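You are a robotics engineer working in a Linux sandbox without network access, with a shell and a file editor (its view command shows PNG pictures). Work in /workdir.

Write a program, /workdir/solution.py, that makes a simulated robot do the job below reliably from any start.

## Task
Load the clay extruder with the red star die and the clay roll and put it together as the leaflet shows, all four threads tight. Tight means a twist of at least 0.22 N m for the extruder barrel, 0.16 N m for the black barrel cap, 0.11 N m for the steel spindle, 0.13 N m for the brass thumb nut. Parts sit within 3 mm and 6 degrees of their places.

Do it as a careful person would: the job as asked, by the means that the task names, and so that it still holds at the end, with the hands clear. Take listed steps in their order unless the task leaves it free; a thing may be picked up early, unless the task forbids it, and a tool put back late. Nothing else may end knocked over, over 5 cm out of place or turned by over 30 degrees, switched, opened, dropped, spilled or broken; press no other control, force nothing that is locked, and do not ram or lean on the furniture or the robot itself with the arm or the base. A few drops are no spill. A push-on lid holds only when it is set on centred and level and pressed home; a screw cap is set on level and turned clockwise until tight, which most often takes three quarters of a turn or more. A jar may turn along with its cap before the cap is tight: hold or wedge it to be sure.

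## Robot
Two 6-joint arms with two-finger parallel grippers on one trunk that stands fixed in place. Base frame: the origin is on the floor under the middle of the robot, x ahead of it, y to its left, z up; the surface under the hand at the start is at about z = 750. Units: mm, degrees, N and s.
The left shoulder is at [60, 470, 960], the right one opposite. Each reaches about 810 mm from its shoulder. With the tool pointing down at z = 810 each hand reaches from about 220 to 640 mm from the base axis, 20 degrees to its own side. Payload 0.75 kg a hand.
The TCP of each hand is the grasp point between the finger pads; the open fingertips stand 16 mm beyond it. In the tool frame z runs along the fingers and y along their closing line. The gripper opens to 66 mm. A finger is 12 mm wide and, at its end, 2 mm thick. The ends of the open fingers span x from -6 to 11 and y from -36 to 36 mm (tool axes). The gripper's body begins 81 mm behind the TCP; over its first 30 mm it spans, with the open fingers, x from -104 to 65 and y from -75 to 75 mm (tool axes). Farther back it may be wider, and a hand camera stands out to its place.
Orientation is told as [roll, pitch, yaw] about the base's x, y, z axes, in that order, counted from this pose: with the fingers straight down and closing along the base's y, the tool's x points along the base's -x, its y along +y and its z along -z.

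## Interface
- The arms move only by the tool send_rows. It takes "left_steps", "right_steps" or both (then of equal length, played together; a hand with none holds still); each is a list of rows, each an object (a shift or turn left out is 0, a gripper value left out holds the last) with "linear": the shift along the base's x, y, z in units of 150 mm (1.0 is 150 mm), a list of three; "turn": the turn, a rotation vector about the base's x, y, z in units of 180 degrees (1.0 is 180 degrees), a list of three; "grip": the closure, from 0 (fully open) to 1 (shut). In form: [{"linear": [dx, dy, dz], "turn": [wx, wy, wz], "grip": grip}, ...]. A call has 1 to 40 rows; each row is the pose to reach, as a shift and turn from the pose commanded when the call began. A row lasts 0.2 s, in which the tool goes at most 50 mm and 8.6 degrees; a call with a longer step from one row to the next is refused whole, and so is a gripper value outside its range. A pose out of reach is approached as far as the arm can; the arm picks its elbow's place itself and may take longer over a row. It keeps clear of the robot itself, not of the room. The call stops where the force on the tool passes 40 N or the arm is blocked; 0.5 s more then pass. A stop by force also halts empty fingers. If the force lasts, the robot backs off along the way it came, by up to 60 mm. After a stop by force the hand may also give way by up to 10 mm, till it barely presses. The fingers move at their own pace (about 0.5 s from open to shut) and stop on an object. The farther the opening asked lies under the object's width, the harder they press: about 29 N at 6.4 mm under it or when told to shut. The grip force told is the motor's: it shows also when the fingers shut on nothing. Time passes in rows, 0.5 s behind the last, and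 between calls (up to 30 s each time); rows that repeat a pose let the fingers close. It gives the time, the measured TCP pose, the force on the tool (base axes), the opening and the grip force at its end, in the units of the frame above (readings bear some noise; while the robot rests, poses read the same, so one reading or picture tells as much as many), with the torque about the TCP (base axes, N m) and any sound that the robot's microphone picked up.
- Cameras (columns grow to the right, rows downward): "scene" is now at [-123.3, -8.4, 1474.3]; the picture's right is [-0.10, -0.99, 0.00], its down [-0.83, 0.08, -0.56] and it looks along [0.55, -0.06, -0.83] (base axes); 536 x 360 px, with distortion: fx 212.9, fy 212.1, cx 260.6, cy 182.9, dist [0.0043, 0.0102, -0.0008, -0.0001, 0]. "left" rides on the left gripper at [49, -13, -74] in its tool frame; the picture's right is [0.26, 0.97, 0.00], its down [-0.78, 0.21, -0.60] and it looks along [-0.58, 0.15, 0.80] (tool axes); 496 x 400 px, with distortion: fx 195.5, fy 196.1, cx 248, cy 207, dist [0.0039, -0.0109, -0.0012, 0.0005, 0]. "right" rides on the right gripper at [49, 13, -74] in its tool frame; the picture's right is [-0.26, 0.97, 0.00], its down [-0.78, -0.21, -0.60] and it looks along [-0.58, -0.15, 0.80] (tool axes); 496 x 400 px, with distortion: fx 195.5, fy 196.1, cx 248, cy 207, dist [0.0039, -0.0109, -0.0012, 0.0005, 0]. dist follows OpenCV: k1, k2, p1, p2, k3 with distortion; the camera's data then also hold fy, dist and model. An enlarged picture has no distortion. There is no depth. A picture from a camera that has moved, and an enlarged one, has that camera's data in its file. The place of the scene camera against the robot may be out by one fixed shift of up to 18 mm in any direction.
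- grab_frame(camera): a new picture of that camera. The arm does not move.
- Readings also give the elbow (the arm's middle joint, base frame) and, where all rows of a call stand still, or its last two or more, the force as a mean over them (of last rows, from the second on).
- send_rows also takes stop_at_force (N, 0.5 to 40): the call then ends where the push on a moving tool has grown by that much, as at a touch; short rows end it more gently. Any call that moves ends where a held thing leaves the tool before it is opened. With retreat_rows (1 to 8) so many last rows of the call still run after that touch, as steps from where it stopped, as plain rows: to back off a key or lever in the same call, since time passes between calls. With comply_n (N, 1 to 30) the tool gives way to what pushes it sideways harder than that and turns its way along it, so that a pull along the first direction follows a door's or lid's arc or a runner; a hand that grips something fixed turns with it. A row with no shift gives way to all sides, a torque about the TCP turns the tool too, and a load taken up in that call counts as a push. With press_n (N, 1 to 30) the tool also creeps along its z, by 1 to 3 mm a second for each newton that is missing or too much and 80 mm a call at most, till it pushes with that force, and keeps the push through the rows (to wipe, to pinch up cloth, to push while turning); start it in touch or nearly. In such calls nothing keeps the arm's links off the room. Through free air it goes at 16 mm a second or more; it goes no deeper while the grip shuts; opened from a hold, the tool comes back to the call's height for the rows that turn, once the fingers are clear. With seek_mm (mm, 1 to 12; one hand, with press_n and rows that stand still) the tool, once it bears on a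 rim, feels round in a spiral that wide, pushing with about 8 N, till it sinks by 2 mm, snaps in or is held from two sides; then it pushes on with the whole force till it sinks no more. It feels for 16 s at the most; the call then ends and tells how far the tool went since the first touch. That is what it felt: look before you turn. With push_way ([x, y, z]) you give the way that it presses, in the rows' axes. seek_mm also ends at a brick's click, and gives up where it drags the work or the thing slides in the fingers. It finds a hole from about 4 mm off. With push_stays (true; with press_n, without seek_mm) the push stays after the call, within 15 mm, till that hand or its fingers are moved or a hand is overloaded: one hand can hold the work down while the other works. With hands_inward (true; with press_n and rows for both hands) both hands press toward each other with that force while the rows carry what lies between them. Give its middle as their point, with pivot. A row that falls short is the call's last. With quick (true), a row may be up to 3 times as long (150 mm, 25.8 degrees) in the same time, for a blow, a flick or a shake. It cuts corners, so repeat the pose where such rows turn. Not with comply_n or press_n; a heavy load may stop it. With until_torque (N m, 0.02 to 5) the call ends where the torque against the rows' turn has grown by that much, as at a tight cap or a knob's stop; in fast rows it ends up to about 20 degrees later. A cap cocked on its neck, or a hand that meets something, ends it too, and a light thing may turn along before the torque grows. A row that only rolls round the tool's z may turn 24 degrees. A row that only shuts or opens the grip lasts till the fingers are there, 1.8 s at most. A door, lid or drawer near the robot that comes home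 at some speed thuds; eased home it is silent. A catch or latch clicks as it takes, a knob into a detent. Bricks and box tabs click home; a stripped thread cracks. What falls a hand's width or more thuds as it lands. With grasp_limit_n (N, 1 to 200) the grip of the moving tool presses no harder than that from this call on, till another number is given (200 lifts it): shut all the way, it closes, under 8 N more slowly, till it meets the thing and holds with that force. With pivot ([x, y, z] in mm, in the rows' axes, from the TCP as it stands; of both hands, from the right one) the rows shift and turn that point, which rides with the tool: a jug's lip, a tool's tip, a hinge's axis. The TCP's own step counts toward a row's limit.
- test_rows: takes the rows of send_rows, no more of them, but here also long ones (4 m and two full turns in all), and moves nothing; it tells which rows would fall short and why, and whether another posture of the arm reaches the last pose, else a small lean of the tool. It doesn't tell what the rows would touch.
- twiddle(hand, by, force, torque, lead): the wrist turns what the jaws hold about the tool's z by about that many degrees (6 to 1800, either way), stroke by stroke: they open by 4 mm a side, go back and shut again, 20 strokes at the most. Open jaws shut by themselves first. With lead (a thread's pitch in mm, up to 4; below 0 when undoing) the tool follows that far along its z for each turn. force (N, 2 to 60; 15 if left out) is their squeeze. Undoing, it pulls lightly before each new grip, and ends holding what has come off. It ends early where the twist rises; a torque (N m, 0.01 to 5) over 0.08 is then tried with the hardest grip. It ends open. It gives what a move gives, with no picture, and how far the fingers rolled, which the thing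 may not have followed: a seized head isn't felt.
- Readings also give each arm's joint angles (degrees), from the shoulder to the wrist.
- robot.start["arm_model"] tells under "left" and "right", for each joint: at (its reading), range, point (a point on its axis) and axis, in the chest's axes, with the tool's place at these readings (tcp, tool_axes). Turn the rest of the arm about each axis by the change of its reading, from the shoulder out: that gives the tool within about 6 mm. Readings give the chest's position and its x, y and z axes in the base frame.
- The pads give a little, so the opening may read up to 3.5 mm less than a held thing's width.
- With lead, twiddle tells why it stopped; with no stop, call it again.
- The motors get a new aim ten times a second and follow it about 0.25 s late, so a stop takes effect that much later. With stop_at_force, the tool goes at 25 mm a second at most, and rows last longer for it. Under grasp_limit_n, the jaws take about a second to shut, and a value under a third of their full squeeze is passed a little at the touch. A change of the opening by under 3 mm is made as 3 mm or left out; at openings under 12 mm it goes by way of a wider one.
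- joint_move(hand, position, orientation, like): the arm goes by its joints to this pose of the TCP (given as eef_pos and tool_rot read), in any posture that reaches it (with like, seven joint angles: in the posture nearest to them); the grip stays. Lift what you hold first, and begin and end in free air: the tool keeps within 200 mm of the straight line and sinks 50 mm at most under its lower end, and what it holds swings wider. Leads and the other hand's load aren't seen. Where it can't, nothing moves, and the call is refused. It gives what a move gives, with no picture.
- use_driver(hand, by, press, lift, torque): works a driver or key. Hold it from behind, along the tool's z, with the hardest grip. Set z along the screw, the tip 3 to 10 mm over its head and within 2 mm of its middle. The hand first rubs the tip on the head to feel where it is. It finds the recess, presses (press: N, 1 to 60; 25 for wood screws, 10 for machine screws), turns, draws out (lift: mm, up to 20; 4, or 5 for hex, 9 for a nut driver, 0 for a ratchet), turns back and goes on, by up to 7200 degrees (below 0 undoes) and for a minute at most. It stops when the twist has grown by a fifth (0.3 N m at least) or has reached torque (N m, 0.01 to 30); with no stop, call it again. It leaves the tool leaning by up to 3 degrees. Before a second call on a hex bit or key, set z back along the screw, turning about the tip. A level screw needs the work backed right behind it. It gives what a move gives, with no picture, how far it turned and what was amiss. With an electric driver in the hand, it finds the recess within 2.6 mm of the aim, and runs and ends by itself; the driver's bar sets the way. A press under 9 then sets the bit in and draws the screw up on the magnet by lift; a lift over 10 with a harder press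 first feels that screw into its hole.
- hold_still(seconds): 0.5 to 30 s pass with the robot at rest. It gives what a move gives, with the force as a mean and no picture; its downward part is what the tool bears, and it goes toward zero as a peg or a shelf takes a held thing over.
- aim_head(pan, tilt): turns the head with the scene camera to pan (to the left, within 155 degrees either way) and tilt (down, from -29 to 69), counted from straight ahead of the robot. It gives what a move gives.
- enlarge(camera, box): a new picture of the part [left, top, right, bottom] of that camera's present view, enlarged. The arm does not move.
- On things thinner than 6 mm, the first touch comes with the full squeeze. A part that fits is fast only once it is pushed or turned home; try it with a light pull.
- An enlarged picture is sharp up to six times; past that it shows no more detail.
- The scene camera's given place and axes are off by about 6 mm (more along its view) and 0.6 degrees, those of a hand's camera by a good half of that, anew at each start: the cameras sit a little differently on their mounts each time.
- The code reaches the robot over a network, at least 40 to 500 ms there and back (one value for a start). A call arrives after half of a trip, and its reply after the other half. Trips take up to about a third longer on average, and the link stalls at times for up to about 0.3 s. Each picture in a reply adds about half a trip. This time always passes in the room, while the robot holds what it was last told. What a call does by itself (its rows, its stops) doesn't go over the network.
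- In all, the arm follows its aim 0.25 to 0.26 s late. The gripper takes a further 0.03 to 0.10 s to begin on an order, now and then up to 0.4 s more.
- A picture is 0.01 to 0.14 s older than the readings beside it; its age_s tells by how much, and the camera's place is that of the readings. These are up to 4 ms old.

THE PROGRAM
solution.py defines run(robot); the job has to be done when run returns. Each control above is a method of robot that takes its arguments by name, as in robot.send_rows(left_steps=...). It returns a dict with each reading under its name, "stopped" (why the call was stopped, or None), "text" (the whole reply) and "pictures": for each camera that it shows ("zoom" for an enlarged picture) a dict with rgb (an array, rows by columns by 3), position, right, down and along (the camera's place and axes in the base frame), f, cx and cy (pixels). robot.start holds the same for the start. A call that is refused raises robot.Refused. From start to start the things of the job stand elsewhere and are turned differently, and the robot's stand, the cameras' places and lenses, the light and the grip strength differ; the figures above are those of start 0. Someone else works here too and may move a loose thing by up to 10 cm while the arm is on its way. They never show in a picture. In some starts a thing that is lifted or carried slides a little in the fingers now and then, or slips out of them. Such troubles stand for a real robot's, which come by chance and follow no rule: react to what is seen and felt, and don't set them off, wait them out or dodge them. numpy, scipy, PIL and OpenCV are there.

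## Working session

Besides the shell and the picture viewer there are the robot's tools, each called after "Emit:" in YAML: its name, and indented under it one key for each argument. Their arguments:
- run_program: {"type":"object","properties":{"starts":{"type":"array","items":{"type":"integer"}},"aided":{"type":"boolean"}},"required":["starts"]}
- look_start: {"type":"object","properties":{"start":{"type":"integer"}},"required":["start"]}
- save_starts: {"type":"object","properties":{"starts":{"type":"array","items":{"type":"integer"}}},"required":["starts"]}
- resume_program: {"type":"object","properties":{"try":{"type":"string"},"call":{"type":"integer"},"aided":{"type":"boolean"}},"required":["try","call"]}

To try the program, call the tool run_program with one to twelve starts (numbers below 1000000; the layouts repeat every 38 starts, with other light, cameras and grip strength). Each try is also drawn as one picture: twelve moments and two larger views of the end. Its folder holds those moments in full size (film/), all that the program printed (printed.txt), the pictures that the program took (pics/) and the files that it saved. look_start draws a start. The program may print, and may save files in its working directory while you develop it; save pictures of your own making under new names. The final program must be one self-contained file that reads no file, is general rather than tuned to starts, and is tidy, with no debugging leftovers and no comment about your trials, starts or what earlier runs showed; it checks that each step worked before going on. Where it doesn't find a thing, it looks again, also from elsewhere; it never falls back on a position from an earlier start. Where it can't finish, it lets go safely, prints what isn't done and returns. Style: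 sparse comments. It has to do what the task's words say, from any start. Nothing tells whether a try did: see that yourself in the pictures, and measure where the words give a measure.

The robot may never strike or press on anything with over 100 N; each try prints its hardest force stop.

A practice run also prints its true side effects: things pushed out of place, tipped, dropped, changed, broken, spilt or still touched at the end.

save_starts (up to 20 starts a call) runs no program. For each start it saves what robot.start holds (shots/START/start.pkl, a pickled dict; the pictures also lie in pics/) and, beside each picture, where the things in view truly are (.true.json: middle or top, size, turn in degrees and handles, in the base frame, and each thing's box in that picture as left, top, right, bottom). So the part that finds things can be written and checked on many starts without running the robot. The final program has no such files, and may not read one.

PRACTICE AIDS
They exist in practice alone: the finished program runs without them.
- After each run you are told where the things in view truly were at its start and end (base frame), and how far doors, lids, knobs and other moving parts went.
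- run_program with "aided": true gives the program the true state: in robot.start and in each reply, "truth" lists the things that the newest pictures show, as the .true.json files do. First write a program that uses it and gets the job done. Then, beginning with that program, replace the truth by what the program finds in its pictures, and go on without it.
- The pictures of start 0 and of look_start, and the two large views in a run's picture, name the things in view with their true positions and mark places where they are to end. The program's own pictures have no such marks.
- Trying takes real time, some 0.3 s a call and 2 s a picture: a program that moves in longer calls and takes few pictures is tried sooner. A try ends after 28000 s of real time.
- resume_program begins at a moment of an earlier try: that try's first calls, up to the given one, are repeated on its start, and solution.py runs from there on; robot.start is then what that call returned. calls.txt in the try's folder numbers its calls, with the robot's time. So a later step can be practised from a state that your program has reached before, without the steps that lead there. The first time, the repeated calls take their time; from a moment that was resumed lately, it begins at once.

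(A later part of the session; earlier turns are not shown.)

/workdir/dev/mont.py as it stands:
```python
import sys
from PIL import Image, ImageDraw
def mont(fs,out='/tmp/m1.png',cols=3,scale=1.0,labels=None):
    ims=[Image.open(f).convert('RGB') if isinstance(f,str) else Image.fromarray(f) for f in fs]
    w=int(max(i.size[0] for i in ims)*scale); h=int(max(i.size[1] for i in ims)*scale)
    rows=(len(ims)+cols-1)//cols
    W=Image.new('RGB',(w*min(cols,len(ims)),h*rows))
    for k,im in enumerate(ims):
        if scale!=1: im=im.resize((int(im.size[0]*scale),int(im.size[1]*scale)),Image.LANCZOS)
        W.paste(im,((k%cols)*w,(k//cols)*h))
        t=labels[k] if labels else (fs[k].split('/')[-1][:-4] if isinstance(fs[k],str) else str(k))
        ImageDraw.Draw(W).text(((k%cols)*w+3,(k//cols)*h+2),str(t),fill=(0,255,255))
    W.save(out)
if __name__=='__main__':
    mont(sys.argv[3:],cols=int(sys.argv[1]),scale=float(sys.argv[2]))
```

View /tmp/m1.png

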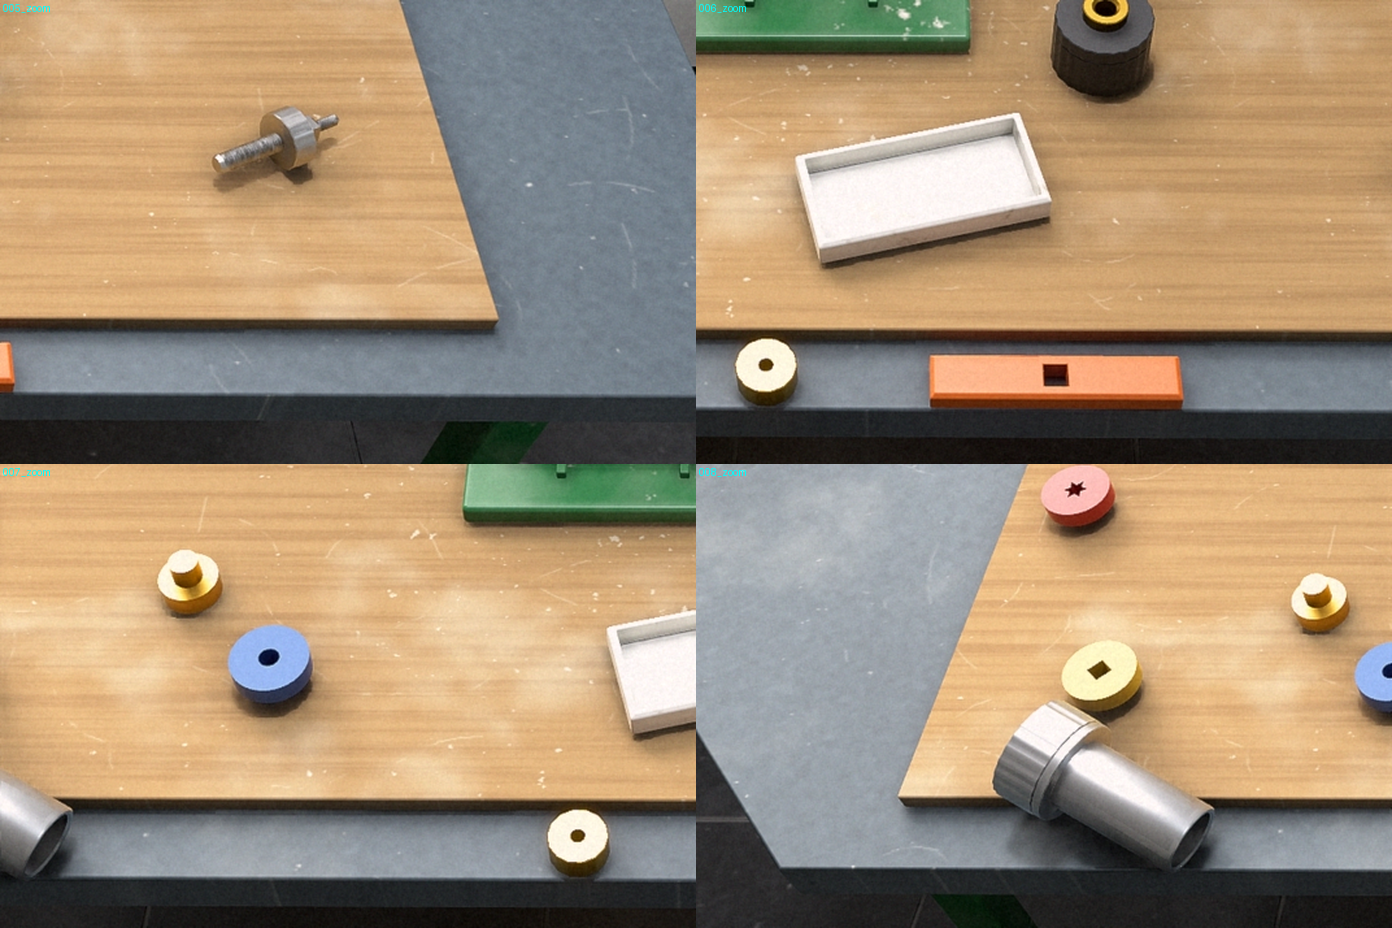

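```bash
cd /workdir/dev; cat src/00_core.py src/10_robot.py src/20_board.py
```

```text
"""Loads and assembles the clay extruder. Lengths are in mm, angles in degrees."""
import contextlib
import copy
import functools
import itertools

import cv2
import numpy as np
from scipy.ndimage import gaussian_filter1d
from scipy.optimize import least_squares
from scipy.sparse.csgraph import dijkstra
from scipy.spatial import ConvexHull
from scipy.spatial.transform import Rotation

TABLE_Z, BOARD_Z = 750.0, 760.0
BOARD_HALF = np.array([160.0, 400.0])
UP = np.array([0.0, 0.0, 1.0])


class Trouble(Exception):
    """A step did not work."""


def retrying(action, arguments):
    """Calls the action with one argument after the other till it works."""
    for argument in arguments:
        try:
            return action(argument)
        except (Trouble, ValueError, LookupError, cv2.error) as trouble:
            note("TROUBLE", trouble)
            print(f"Setback: {trouble}.")
            last = trouble
    raise Trouble(last)


def first(pair):
    return pair[0]


# ---------------------------------------------------------------- geometry

def pose(at=(0, 0, 0), turn=(0, 0, 0)):
    T = np.eye(4)
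    T[:3, :3] = cv2.Rodrigues(np.radians(np.array(turn, float)))[0]
    T[:3, 3] = at
    return T


def shift(x=0.0, y=0.0, z=0.0):
    return pose((x, y, z))


def spin(axis, angle):
    """Turn about the x (0), y (1) or z (2) axis; the angle may be an array."""
    a = np.radians(angle)
    T = np.zeros(np.shape(a) + (4, 4))
    i, j = (axis + 1) % 3, (axis + 2) % 3
    T[..., 3, 3] = T[..., axis, axis] = 1
    T[..., i, i] = T[..., j, j] = np.cos(a)
    T[..., j, i] = np.sin(a)
    T[..., i, j] = -np.sin(a)
    return T


def inv(T):
    return np.linalg.inv(T)


def carry(T, points):
    return np.asarray(points, float) @ T[:3, :3].T + T[:3, 3]


def turn_between(A, B):
    return Rotation.from_matrix(B[:3, :3] @ A[:3, :3].T).as_rotvec(degrees=True)


def nudged(T, by=(0, 0, 0), turn=(0, 0, 0), about=None):
    """T turned about a point (its own origin by default) and shifted, in base axes."""
    about = T[:3, 3] if about is None else np.asarray(about, float)
    return pose(about + by, turn) @ pose(-about) @ T


def norm(v):
    return np.linalg.norm(v, axis=-1)


def unit(v):
    return v / np.maximum(norm(v), 1e-9)[..., None]


def wrap(angle, period=360.0):
    return (angle + period / 2) % period - period / 2


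def angle_between(a, b):
    return np.degrees(np.arccos(np.clip(np.sum(unit(a) * unit(b), -1), -1, 1)))


def heading(v):
    return np.degrees(np.arctan2(v[1], v[0]))


# ---------------------------------------------------------------- arm kinematics

TOOL_DOWN = spin(1, 180.0)
UPPER, CRANK, FOREARM, HAND = 300.0, 60.0, 300.0, 199.6
JOINT_LOW = np.array([-175.0, -104, 2, -175, -105, -175])
JOINT_HIGH = np.array([175.0, 70, 178, 175, 126, 175])


def shoulder(side):
    return np.array([60.0, 470.0 * side, 960.0])


def links(side, q):
    """Frames at the shoulder, elbow, wrist and TCP."""
    q = np.moveaxis(np.asarray(q, float), -1, 0)
    upper = pose(shoulder(side)) @ spin(2, -side * q[0]) @ spin(1, q[1])
    elbow = upper @ shift(CRANK, 0, UPPER) @ spin(1, q[2])
    wrist = elbow @ shift(z=FOREARM) @ spin(2, -side * q[3]) @ spin(1, q[4])
    return upper, elbow, wrist, wrist @ spin(2, -side * q[5]) @ shift(z=HAND)


def forward(side, q):
    return links(side, q)[3]


def inverse(side, T):
    """Both wrist postures for each pose, shape (..., 2, 6); NaN where out of reach."""
    d = T[..., :3, 3] - HAND * T[..., :3, 2] - shoulder(side)
    upper, crank = np.hypot(CRANK, UPPER), np.degrees(np.arctan2(CRANK, UPPER))
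    cos = (norm(d) ** 2 - upper ** 2 - FOREARM ** 2) / (2 * upper * FOREARM)
    bend = np.arccos(np.clip(cos, -1, 1))
    swing = np.degrees(np.arctan2(d[..., 1], d[..., 0]))
    lean = np.degrees(np.arctan2(norm(d[..., :2]), d[..., 2])
                      - np.arctan2(FOREARM * np.sin(bend), upper + FOREARM * np.cos(bend)))
    bend = np.degrees(bend)
    M = spin(1, -lean - bend) @ spin(2, -swing) @ T
    roll = np.degrees(np.arctan2(M[..., 1, 2], M[..., 0, 2]))
    pitch = np.degrees(np.arccos(np.clip(M[..., 2, 2], -1, 1)))
    twist = np.degrees(np.arctan2(M[..., 2, 1], -M[..., 2, 0]))
    q = np.stack([np.stack([-side * swing, lean - crank, bend + crank, wrap(-side * roll + flip),
                            sign * pitch, wrap(-side * twist + flip)], -1)
                  for sign, flip in ((1, 0), (-1, 180))], -2)
    return np.where((np.abs(cos) <= 1)[..., None, None], q, np.nan)


def nearest_posture(side, T, near):
    both = near + wrap(inverse(side, T) - near)
    return both[np.argmin(np.abs(both - near).sum(-1))]


def droop(side, q):
    """How far the joints give under the arm's own weight."""
    _, elbow, wrist, tool = links(side, q)
    out = unit((wrist[:3, 3] - shoulder(side)) * [1, 1, 0])
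    e, w, t = ((T[:3, 3] - shoulder(side)) @ out for T in (elbow, wrist, tool @ shift(z=-120)))
    return np.array([0, 1.33 * (e + t) + 0.7 * w, 0.66 * (w - e) + 1.25 * (t - e), 0, 0, 0]) / 1000


# ---------------------------------------------------------------- robot

class Link:
    """Passes calls to the robot and keeps the newest readings."""

    def __init__(self, robot):
        self.robot = robot
        self.state = dict(robot.start)

    def call(self, name, **arguments):
        try:
            reply = getattr(self.robot, name)(**arguments)
        except self.robot.Refused as refusal:
            raise Trouble(f"{name} was refused: {refusal}") from refusal
        self.state.update(reply)
        return reply

    def shoot(self, camera, box=None):
        if box is None:
            return self.call("grab_frame", camera=camera)["pictures"][camera]
        return self.call("enlarge", camera=camera, box=[int(v) for v in box])["pictures"]["zoom"]


class View:
    """A picture with its lens and its place."""

    def __init__(self, shot):
        self.rgb = np.ascontiguousarray(shot["rgb"][..., :3])
        self.size = np.array(self.rgb.shape[1::-1])
        self.focal = np.array([shot["f"], shot.get("fy", shot["f"])], float)
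        self.centre = np.array([shot["cx"], shot["cy"]], float)
        self.dist = shot.get("dist")
        u, _, v = np.linalg.svd(np.stack([shot["right"], shot["down"], shot["along"]], 1))
        self.told = pose(shot["position"])
        self.told[:3, :3] = u @ v
        self.pose = self.told

    @property
    def eye(self):
        return self.pose[:3, 3]

    def project(self, points):
        d = (np.asarray(points, float) - self.eye) @ self.pose[:3, :3]
        xy = d[..., :2] / np.maximum(d[..., 2:], 1e-3)
        if self.dist is not None:
            k1, k2, p1, p2, k3 = self.dist
            x, y = np.moveaxis(np.clip(xy, -3, 3), -1, 0)
            r = x * x + y * y
            gain = r * (k1 + r * (k2 + r * k3))
            bent = np.stack([x * gain + 2 * p1 * x * y + p2 * (r + 2 * x * x),
                             y * gain + 2 * p2 * x * y + p1 * (r + 2 * y * y)], -1)
            xy = xy + bent * (r < 4)[..., None]
        return xy * self.focal + self.centre

    def ray(self, uv):
        """The way that a pixel looks, leaving distortion aside."""
        return self.pose[:3, :3] @ np.r_[(uv - self.centre) / self.focal, 1]

    def margin(self, uv):
        return np.minimum(uv, self.size - 1 - uv).min(-1)

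    def sample(self, uv, image=None):
        grid = np.clip(uv, -9, 9999).astype(np.float32)
        image = self.rgb if image is None else image
        return cv2.remap(image, grid[..., 0], grid[..., 1], cv2.INTER_LINEAR, borderMode=cv2.BORDER_REPLICATE)


class Camera:
    """Wide and enlarged pictures of one camera."""

    def __init__(self, link, name):
        self.link, self.name = link, name
        self.lens = View(link.robot.start["pictures"][name])

    def wide(self):
        self.lens = View(self.link.shoot(self.name))
        self.lens.pose = self.camera_now()
        return copy.copy(self.lens)

    def close_up(self, points, most=6.0):
        """An enlarged picture that takes in these points, or None if they are out of view."""
        self.lens.pose = self.camera_now()
        uv, size = self.lens.project(points), self.lens.size
        low, high = np.clip(uv.min(0), 0, size), np.clip(uv.max(0), 0, size)
        if (high - low).min() < 2:
            return None
        half = size / 2 * np.clip(((high - low) / size).max(), 1 / most, 0.8)
        middle = np.clip((low + high) / 2, half, size - half)
        view = View(self.link.shoot(self.name, np.r_[middle - half, middle + half]))
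        view.pose = self.camera_now()
        return view


class Head(Camera):
    def __init__(self, link):
        super().__init__(link, "scene")
        self.correction = np.eye(4)

    def camera_now(self):
        return self.correction @ self.lens.told


class Arm(Camera):
    """One arm with its camera. Poses and joint angles are true ones: the readings plus fitted errors."""

    LEAST_STEP = np.array([0.04, 0.06, 0.08, 0.03, 0.03, 0.1])
    FRICTION = np.array([0.25, 0.27, 0.17, 0.08, 0.08, 0.15])
    ERROR_SPREAD = np.array([2, 1, 1, 4, 4, 4, 0.4, 0.4, 0.4, 4, 4, 4, 12, 12, 5, 0.8])
    OPEN = 66.0
    IDLE_TORQUE = 0.18  # what the joints' friction reads as while the hand turns clockwise

    def __init__(self, link, name):
        super().__init__(link, name)
        self.side = 1 if name == "left" else -1
        self.mount = inv(self.told_pose()) @ self.lens.told
        self.errors = np.zeros(16)
        self.sightings = []
        self.slack, self.bias = np.zeros(6), np.zeros(6)
        self.aim = self.told_pose()
        self.held = None
        self.home = inverse(self.side, shift(300, 470 * self.side, 1040) @ TOOL_DOWN)[0]
        self.trail = [self.home]

    def reading(self, what):
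        return np.array(self.link.state[f"{self.name}_{what}"], float)

    def told_pose(self):
        T = pose(self.reading("eef_pos"))
        T[:3, :3] = Rotation.from_euler("xyz", self.reading("tool_rot"), degrees=True).as_matrix()
        return T @ TOOL_DOWN

    def told_joints(self):
        near = np.delete(self.reading("joint angles"), 2)
        q = nearest_posture(self.side, self.told_pose(), near)
        return near if np.isnan(q).any() else q

    @property
    def joints(self):
        return self.told_joints() + self.errors[:6]

    @property
    def tool(self):
        return self.tool_at(self.joints)

    @property
    def width(self):
        return float(self.reading("gripper_width"))

    @property
    def parked(self):
        return np.abs(self.joints - self.home).max() < 8

    @property
    def carried(self):
        """The pose of what the hand holds."""
        return self.tool @ inv(self.held.tool)

    def load(self):
        """Points of what the hand holds, in the tool frame."""
        if self.held is None:
            return None
        shape = self.held.kind.shape
        return carry(inv(self.held.tool), np.r_[shape.corners, shape.edges[::4, :3]])

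    def base(self, errors=None):
        errors = self.errors if errors is None else errors
        return nudged(np.eye(4), errors[12:15], (0, 0, errors[15]), about=shoulder(self.side))

    def tool_at(self, q):
        return self.base() @ forward(self.side, q)

    def postures(self, T):
        return inverse(self.side, inv(self.base()) @ T)

    def posture_near(self, T, near):
        return nearest_posture(self.side, inv(self.base()) @ T, near)

    def camera_at(self, told_joints, errors):
        tool = self.base(errors) @ forward(self.side, told_joints + errors[:6])
        return tool @ nudged(self.mount, errors[9:12], errors[6:9])

    def camera_now(self):
        return self.camera_at(self.told_joints(), self.errors)

    def learn(self, seen, weight):
        """Fits joint offsets, camera mount and base shift to the places where the camera found itself."""
        self.sightings.append((self.told_joints(), seen, weight))
        joints, places, weights = (np.array(column) for column in zip(*self.sightings))

        def misfit(errors):
            T = self.camera_at(joints, errors)
            turn = Rotation.from_matrix(places[:, :3, :3] @ T[:, :3, :3].transpose(0, 2, 1))
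            gap = np.c_[turn.as_rotvec(degrees=True), places[:, :3, 3] - T[:, :3, 3]]
            return np.r_[np.einsum("nij,nj->ni", weights, gap).ravel(), errors / self.ERROR_SPREAD]

        self.errors = least_squares(misfit, self.errors, loss="soft_l1", f_scale=2.0).x

    def command(self, told, slack):
        """The joint commands under which the arm rests there, each joint led by its friction."""
        sag = droop(self.side, told)
        return told - sag + (self.FRICTION + 0.37 * np.abs(sag)) * slack + self.bias

    def strain(self):
        """How far each joint's command lies beyond the one that would just hold it where it is."""
        told = self.told_joints()
        return np.nan_to_num(nearest_posture(self.side, self.aim, told) - self.command(told, self.slack))

    def follow(self, path, **options):
        """Plays joint waypoints; a plain number among them is an opening for the fingers."""
        at, slack, last = self.told_joints(), np.zeros(6), self.aim
        rows = []
        for q in path:
            if np.isscalar(q):
                rows += [(last, {"grip": float(np.clip(1 - q / self.OPEN, 0, 1))})] * 2
                continue
            q = q - self.errors[:6]
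            moves = np.abs(q - at) > self.LEAST_STEP
            slack, at = np.where(moves, np.sign(q - at), slack), np.where(moves, q, at)
            T = forward(self.side, self.command(at, slack))
            gap, turn = T[:3, 3] - last[:3, 3], turn_between(last, T)
            count = int(max(norm(gap) / 45, norm(turn) / 8.4)) + 1
            rows += [(nudged(last, gap * k / count, turn * k / count), {}) for k in range(1, count + 1)]
            last, self.slack = T, slack
        for batch in np.array_split(np.arange(len(rows)), (len(rows) + 39) // 40):
            origin, self.aim = self.aim, rows[batch[-1]][0]
            steps = [{"linear": list((T - origin)[:3, 3] / 150), "turn": list(turn_between(origin, T) / 180), **grip}
                     for T, grip in (rows[k] for k in batch)]
            self.check(self.link.call("send_rows", **{f"{self.name}_steps": steps}, **options))

    def check(self, reply):
        if reply["stopped"]:
            self.aim, self.slack = forward(self.side, self.command(self.told_joints(), 0)), np.zeros(6)
            raise Trouble(f"the {self.name} arm: {reply['stopped']}")

    def relax(self):
        """Stops pushing on whatever the hand touches."""
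        self.follow([self.joints] * 2)

    def line_path(self, T, q, step, about=None):
        """Joint waypoints that carry a point of the tool straight to where pose T puts it."""
        here = self.tool_at(q)
        about = np.zeros(3) if about is None else about
        start = carry(here, about)
        gap, turn = carry(T, about) - start, turn_between(here, T)
        count = int(np.ceil(max(norm(gap) / step, norm(turn) / 5, 1)))
        path = []
        for part in np.arange(1, count + 1) / count:
            q = self.posture_near(nudged(here, gap * part, turn * part, start), q)
            if np.isnan(q).any():
                raise Trouble(f"the {self.name} arm cannot reach that far")
            path.append(q)
        return path

    def line(self, T, step=20.0):
        self.follow(self.line_path(T, self.joints, step))

    def trace(self, poses):
        """Goes through poses close to the present one, a row for each."""
        self.follow([self.line_path(T, self.joints, 99)[-1] for T in poses])

    def settle(self, T, within, tip=(0, 0, 0), upright=0.2):
        """Brings a point of the tool to its place by as few joints as will do; the height counts less."""
        scale = np.diag([1, 1, upright])
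        for _ in range(5):
            q = self.joints

            def gap(joints):
                now = self.tool_at(joints)
                return np.r_[scale @ (carry(T, tip) - carry(now, tip)), 0.7 * turn_between(now, T)]

            left = gap(q)
            if norm(left) < within:
                break
            J = np.array([left - gap(q + 0.1 * d) for d in np.eye(6)]).T / 0.1
            for free in ([3, 4, 5], [0, 3, 4, 5], [0, 2, 3, 4, 5], [0, 1, 2, 3, 4, 5]):
                A = J[:, free]
                step = np.zeros(6)
                step[free] = np.linalg.solve(A.T @ A + 0.01 * np.eye(len(free)), A.T @ left)
                if norm(left - J @ step) < 0.7 * within:
                    break
            count = int(np.ceil(max(norm(left[:3]) / 15, norm(left[3:]) / 3)))
            path = [q + step * k / count for k in range(1, count + 1)]
            self.follow(path + path[-1:])
            note("   settle", left[:3], step, self.joints - q, self.bias)
            self.bias = np.clip(self.bias + 0.3 * self.strain() * np.abs(self.slack), -0.8, 0.8)
        return norm(scale @ (carry(T, tip) - carry(self.tool, tip)))

    def swing(self, q, halvings=4):
        """Goes to a posture by the joints, in pieces if need be."""
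        start, told = self.told_joints(), q - self.errors[:6]
        where = forward(self.side, np.linspace(start, told, 13))[:, :3, 3]
        bulge = norm(where - np.linspace(where[0], where[-1], 13)).max()
        if not halvings or (bulge < 170 and where[:, 2].min() > where[[0, -1], 2].min() - 35):
            slack = np.where(np.abs(told - start) > 0.5, np.sign(told - start), 0)
            self.bias *= 0.7
            T = forward(self.side, self.command(told, slack)) @ TOOL_DOWN
            try:
                reply = self.link.call(
                    "joint_move", hand=self.name, position=list(T[:3, 3]), like=list(np.insert(told, 2, 0.0)),
                    orientation=list(Rotation.from_matrix(T[:3, :3]).as_euler("xyz", degrees=True)))
            except Trouble:
                if not halvings:
                    raise
            else:
                self.slack, self.aim = slack, T @ TOOL_DOWN
                return self.check(reply)
        between = (self.joints + q) / 2
        between[4] = np.copysign(max(abs(between[4]), 8), between[4])
        self.swing(between, halvings - 1)
        self.swing(q, halvings - 1)

    def grip(self, width, **options):
        self.follow([width], **options)

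    def rest(self, seconds=0.5):
        self.check(self.link.call("hold_still", seconds=seconds))


# ---------------------------------------------------------------- the board as a map

WOOD_ON_GREY = np.array([1.27, 1.0, 0.71])


def tones(rgb):
    """Log brightness of green, and the log ratios red/green and green/blue."""
    log = np.log(rgb.astype(np.float32) + 8)
    return log[..., 1], log[..., 0] - log[..., 1], log[..., 1] - log[..., 2]


def true_tones(rgb, wood):
    """Tones freed of the camera's colour cast, which shows in the colour that it gives the board."""
    (light, red, yellow), (_, wood_red, wood_yellow) = tones(rgb), tones(wood)
    return light, red - wood_red + 0.21, yellow - wood_yellow + 0.36


def woody(rgb, wood):
    light, red, yellow = true_tones(cv2.GaussianBlur(rgb, (0, 0), 0.8), wood)
    return ((light > 3.8) & (red > 0.07) & (red < 0.5) & (yellow > 0.12) & (yellow < 0.75)
            & (red < 1.1 * yellow + 0.05) & (red > 0.3 * yellow))


def erode(mask, size):
    return cv2.erode(mask.astype(np.uint8), np.ones((size, size), np.uint8)) > 0


def masked_blur(image, mask, sigma):
    mask = mask.astype(np.float32)
    return cv2.GaussianBlur(image * mask, (0, 0), sigma) / np.maximum(cv2.GaussianBlur(mask, (0, 0), sigma), 1e-3)


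def grain(image, mask, sigma):
    """Band-passed texture of even contrast."""
    band = masked_blur(image, mask, sigma) - masked_blur(image, mask, 3 * sigma)
    weight = cv2.blur(mask.astype(np.float32), (31, 31))
    power = cv2.blur(band * band * mask, (31, 31)) / np.maximum(weight, 1e-3)
    return band / (np.sqrt(np.maximum(power, 0)) + 0.003)


def plane_grid(half, step, z):
    x, y = np.meshgrid(np.arange(-half[0], half[0] + 1e-6, step), np.arange(-half[1], half[1] + 1e-6, step),
                       indexing="ij")
    return np.stack([x, y, np.full_like(x, z)], -1)


class Board:
    """Finds the board, fixes the scene camera by its edges and keeps a top view of its grain."""

    CELL = 1.25

    def __init__(self, head):
        self.frame = self.find(head.wide())
        self.tiles = self.tiles_of(head)
        self.fit_edges(head)
        local = plane_grid(BOARD_HALF + 50, self.CELL, 0.0)
        self.grid = carry(self.frame, local)
        self.top = np.zeros(local.shape, np.uint8)
        best = np.zeros(local.shape[:2])
        for tile in self.tiles:
            uv = tile.project(self.grid)
            better = tile.margin(uv) > best
            self.top[better], best[better] = tile.sample(uv)[better], tile.margin(uv)[better]
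        inside = (np.abs(local[..., :2]) < BOARD_HALF).all(-1)
        self.wood = np.median(self.top[inside & (best > 0)], 0)
        self.bare = erode(woody(self.top, self.wood) & inside, 3)

    def colour(self, view):
        """The colour of the wood in this picture."""
        uv, wood = view.project(self.grid[::4, ::4]), self.wood
        seen = view.sample(uv)
        bare = self.bare[::4, ::4] & (view.margin(uv) > 0) & (sum(tones(seen)[1:]) > 0.15) & (seen.max(2) > 60)
        for _ in range(2):
            if bare.sum() > 50:
                wood = np.median(seen[bare], 0)
                bare &= woody(seen, wood)
        return wood

    def tiles_of(self, camera, wide=False):
        """Enlarged pictures of the board, or of the table round it too."""
        corners = block_corners(-130, 130, -143, 143, 0, 0)
        spots = itertools.product((-95, 95, 285)[:2 + wide], (-330, -110, 110, 330, -550, 550)[:4 + 2 * wide])
        tiles = [camera.close_up(carry(self.frame, corners + [x, y, 0])) for x, y in spots]
        return [tile for tile in tiles if tile is not None]

    @staticmethod
    def find(view):
        grey, best = np.median(view.rgb, (0, 1)), (0.0, None)
        for yaw in np.arange(-20, 20.1, 1.0):
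            frame = pose((480, 0, BOARD_Z), (0, 0, yaw))
            grid = carry(frame, plane_grid((380, 720), 4.0, 0.0))
            uv = view.project(grid)
            wood = (woody(view.sample(uv), grey * WOOD_ON_GREY) & (view.margin(uv) > 0)).astype(np.float32)
            inner, outer = (cv2.blur(wood, size, borderType=cv2.BORDER_CONSTANT) for size in ((201, 81), (211, 91)))
            score = 2 * inner - outer * 211 * 91 / (201 * 81)
            if score.max() > best[0]:
                best = (score.max(), pose(grid[np.unravel_index(score.argmax(), score.shape)], (0, 0, yaw)))
        if best[0] < 0.45:
            raise Trouble("the board is not to be seen")
        return best[1]

    def fit_edges(self, head):
        along = np.linspace(-0.97, 0.97, 100)
        local, outward = [], []
        for axis, sign in itertools.product((0, 1), (-1, 1)):
            normal = sign * np.eye(3)[axis]
            local += [normal * BOARD_HALF[axis] + np.eye(3)[1 - axis] * BOARD_HALF[1 - axis] * t for t in along]
            outward += [normal] * len(along)
        points, outward = carry(self.frame, local), np.array(outward) @ self.frame[:3, :3].T
        for reach in (25.0, 6.0, 2.0):
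            offsets = np.arange(-reach - 2, reach + 2, 0.2)
            found = []
            for tile in self.tiles:
                uv = tile.project(points[:, None] + outward[:, None] * offsets[:, None])
                seen = (tile.margin(uv) > 2).all(1)
                if seen.any():
                    rgb = tile.sample(uv[seen], tile.rgb.astype(np.float32))
                    fall = -gaussian_filter1d(rgb[..., 0] - 0.5 * rgb[..., 2], 2.5, axis=1, order=1)
                    offset = offsets[fall[:, 6:-6].argmax(1) + 6]
                    found.append(np.c_[points[seen] + outward[seen] * offset[:, None], points[seen], outward[seen]])
            found = np.concatenate(found)
            eye = self.tiles[0].eye

            def misfit(x):
                rays = (found[:, :3] - eye) @ pose(turn=x[:3])[:3, :3].T
                hits = eye + x[3:] + rays * (BOARD_Z - eye[2] - x[5]) / rays[:, 2:]
                return np.r_[np.sum((hits - found[:, 3:6]) * found[:, 6:], 1), x * 0.002]

            fit = least_squares(misfit, np.zeros(6), loss="cauchy", f_scale=reach / 10)
            head.correction = nudged(head.correction, fit.x[3:], fit.x[:3], about=eye)
            for tile in self.tiles:
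                tile.pose = head.camera_now()
        if np.median(np.abs(fit.fun)) > 0.6:
            raise Trouble("the board's edges do not fit")

    def ground_steps(self, field, points, mask, eye, cell):
        """How the field's values at the ground points change as the camera turns and shifts."""
        slope = np.stack([g[mask] / cell for g in np.gradient(field)], 1) @ self.frame[:2, :2].T
        rays = points[mask] - eye
        slope = np.c_[slope, -np.sum(slope * rays[:, :2], 1) / rays[:, 2]]
        return np.c_[np.cross(rays, slope) * np.pi / 180, slope]

    def pull_by_colour(self, view):
        points = self.grid[::3, ::3]
        wanted = tones(cv2.GaussianBlur(self.top, (0, 0), 1.5)[::3, ::3])[1:]
        lit = erode(cv2.GaussianBlur(view.rgb, (0, 0), 1).max(2) > 75, 5).astype(np.uint8)
        for sigma in (8, 8, 6, 6, 4, 4, 3, 3, 2, 2, 2):
            uv = view.project(points)
            mask = (view.margin(uv) > 2) & (view.sample(uv, lit) > 0)
            mask &= norm(points - view.eye) < 3 * (view.eye[2] - BOARD_Z)
            if mask.sum() < 300:
                return
            J, r = [], []
            for seen, known in zip(tones(view.sample(uv))[1:], wanted):
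                seen, known = masked_blur(seen, mask, sigma), masked_blur(known, mask, sigma)
                J.append(self.ground_steps((seen + known) / 2, points, mask, view.eye, 3 * self.CELL))
                r.append((seen - known)[mask] - np.median((seen - known)[mask]))
            J, r = np.concatenate(J), np.concatenate(r)
            weighted = J / (1 + (r / 0.06) ** 2)[:, None]
            H = weighted.T @ J
            H += np.diag([0, 0, 0, 1, 1, 1]) * 0.3 * np.trace(H[3:, 3:]) + 1e-9 * np.eye(6)
            x = np.linalg.solve(H, weighted.T @ r)
            view.pose = nudged(view.pose, x[3:], x[:3])

    def locate(self, view, rough):
        """Where a hand camera is, by the board's grain: (pose, weight matrix), or None."""
        guess = view.pose
        if rough:
            self.pull_by_colour(view)
        light = np.log(view.rgb.astype(np.float32).sum(2) + 10)
        known_light = np.log(self.top.astype(np.float32).sum(2) + 10)
        wood = erode(woody(view.rgb, self.colour(view)), 5).astype(np.uint8)
        near = norm(self.grid - view.eye) < min(450, 3.5 * (view.eye[2] - BOARD_Z))
        match, H = 0.0, None
        if near.sum() > 4000:
            rows, columns = (slice(index.min(), index.max() + 1) for index in np.nonzero(near))
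            points = self.grid[rows, columns]
            for sigma, rounds in ((2.2, 7 if rough else 3), (1.1, 6)):
                uv = view.project(points)
                mask = (view.margin(uv) > 3) & (view.sample(uv, wood) > 0) & (self.bare & near)[rows, columns]
                core = erode(mask, 5)
                if core.sum() < 3000:
                    match = 0.0
                    break
                known = grain(known_light[rows, columns], mask, sigma)
                for _ in range(rounds):
                    seen = grain(view.sample(view.project(points), light), mask, sigma)
                    J = self.ground_steps((seen + known) / 2, points, core, view.eye, self.CELL)
                    r = (seen - known)[core]
                    weighted = J / (1 + (r / 0.6) ** 2)[:, None]
                    H = weighted.T @ J + 1e-6 * np.eye(6)
                    x = 1.5 * np.linalg.solve(H, weighted.T @ r)
                    view.pose = nudged(view.pose, x[3:], x[:3])
                match = np.corrcoef(seen[core], known[core])[0, 1]
        found, view.pose = view.pose, guess
        if not match > 0.6:
            return None
        spread = 12 * np.linalg.inv(H) + np.diag([0.04, 0.04, 0.04, 0.15, 0.15, 0.15]) ** 2
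        return found, np.linalg.cholesky(np.linalg.inv(spread)).T
```

```bash
cd /workdir/dev; python3 mont.py 3 1.0 ../runs/061_start35/pics/{156,166,178,184}_zoom.png ../runs/061_start35/film/05_253s.png ../runs/061_start301/film/04*.png
```

```text
(no output)
```

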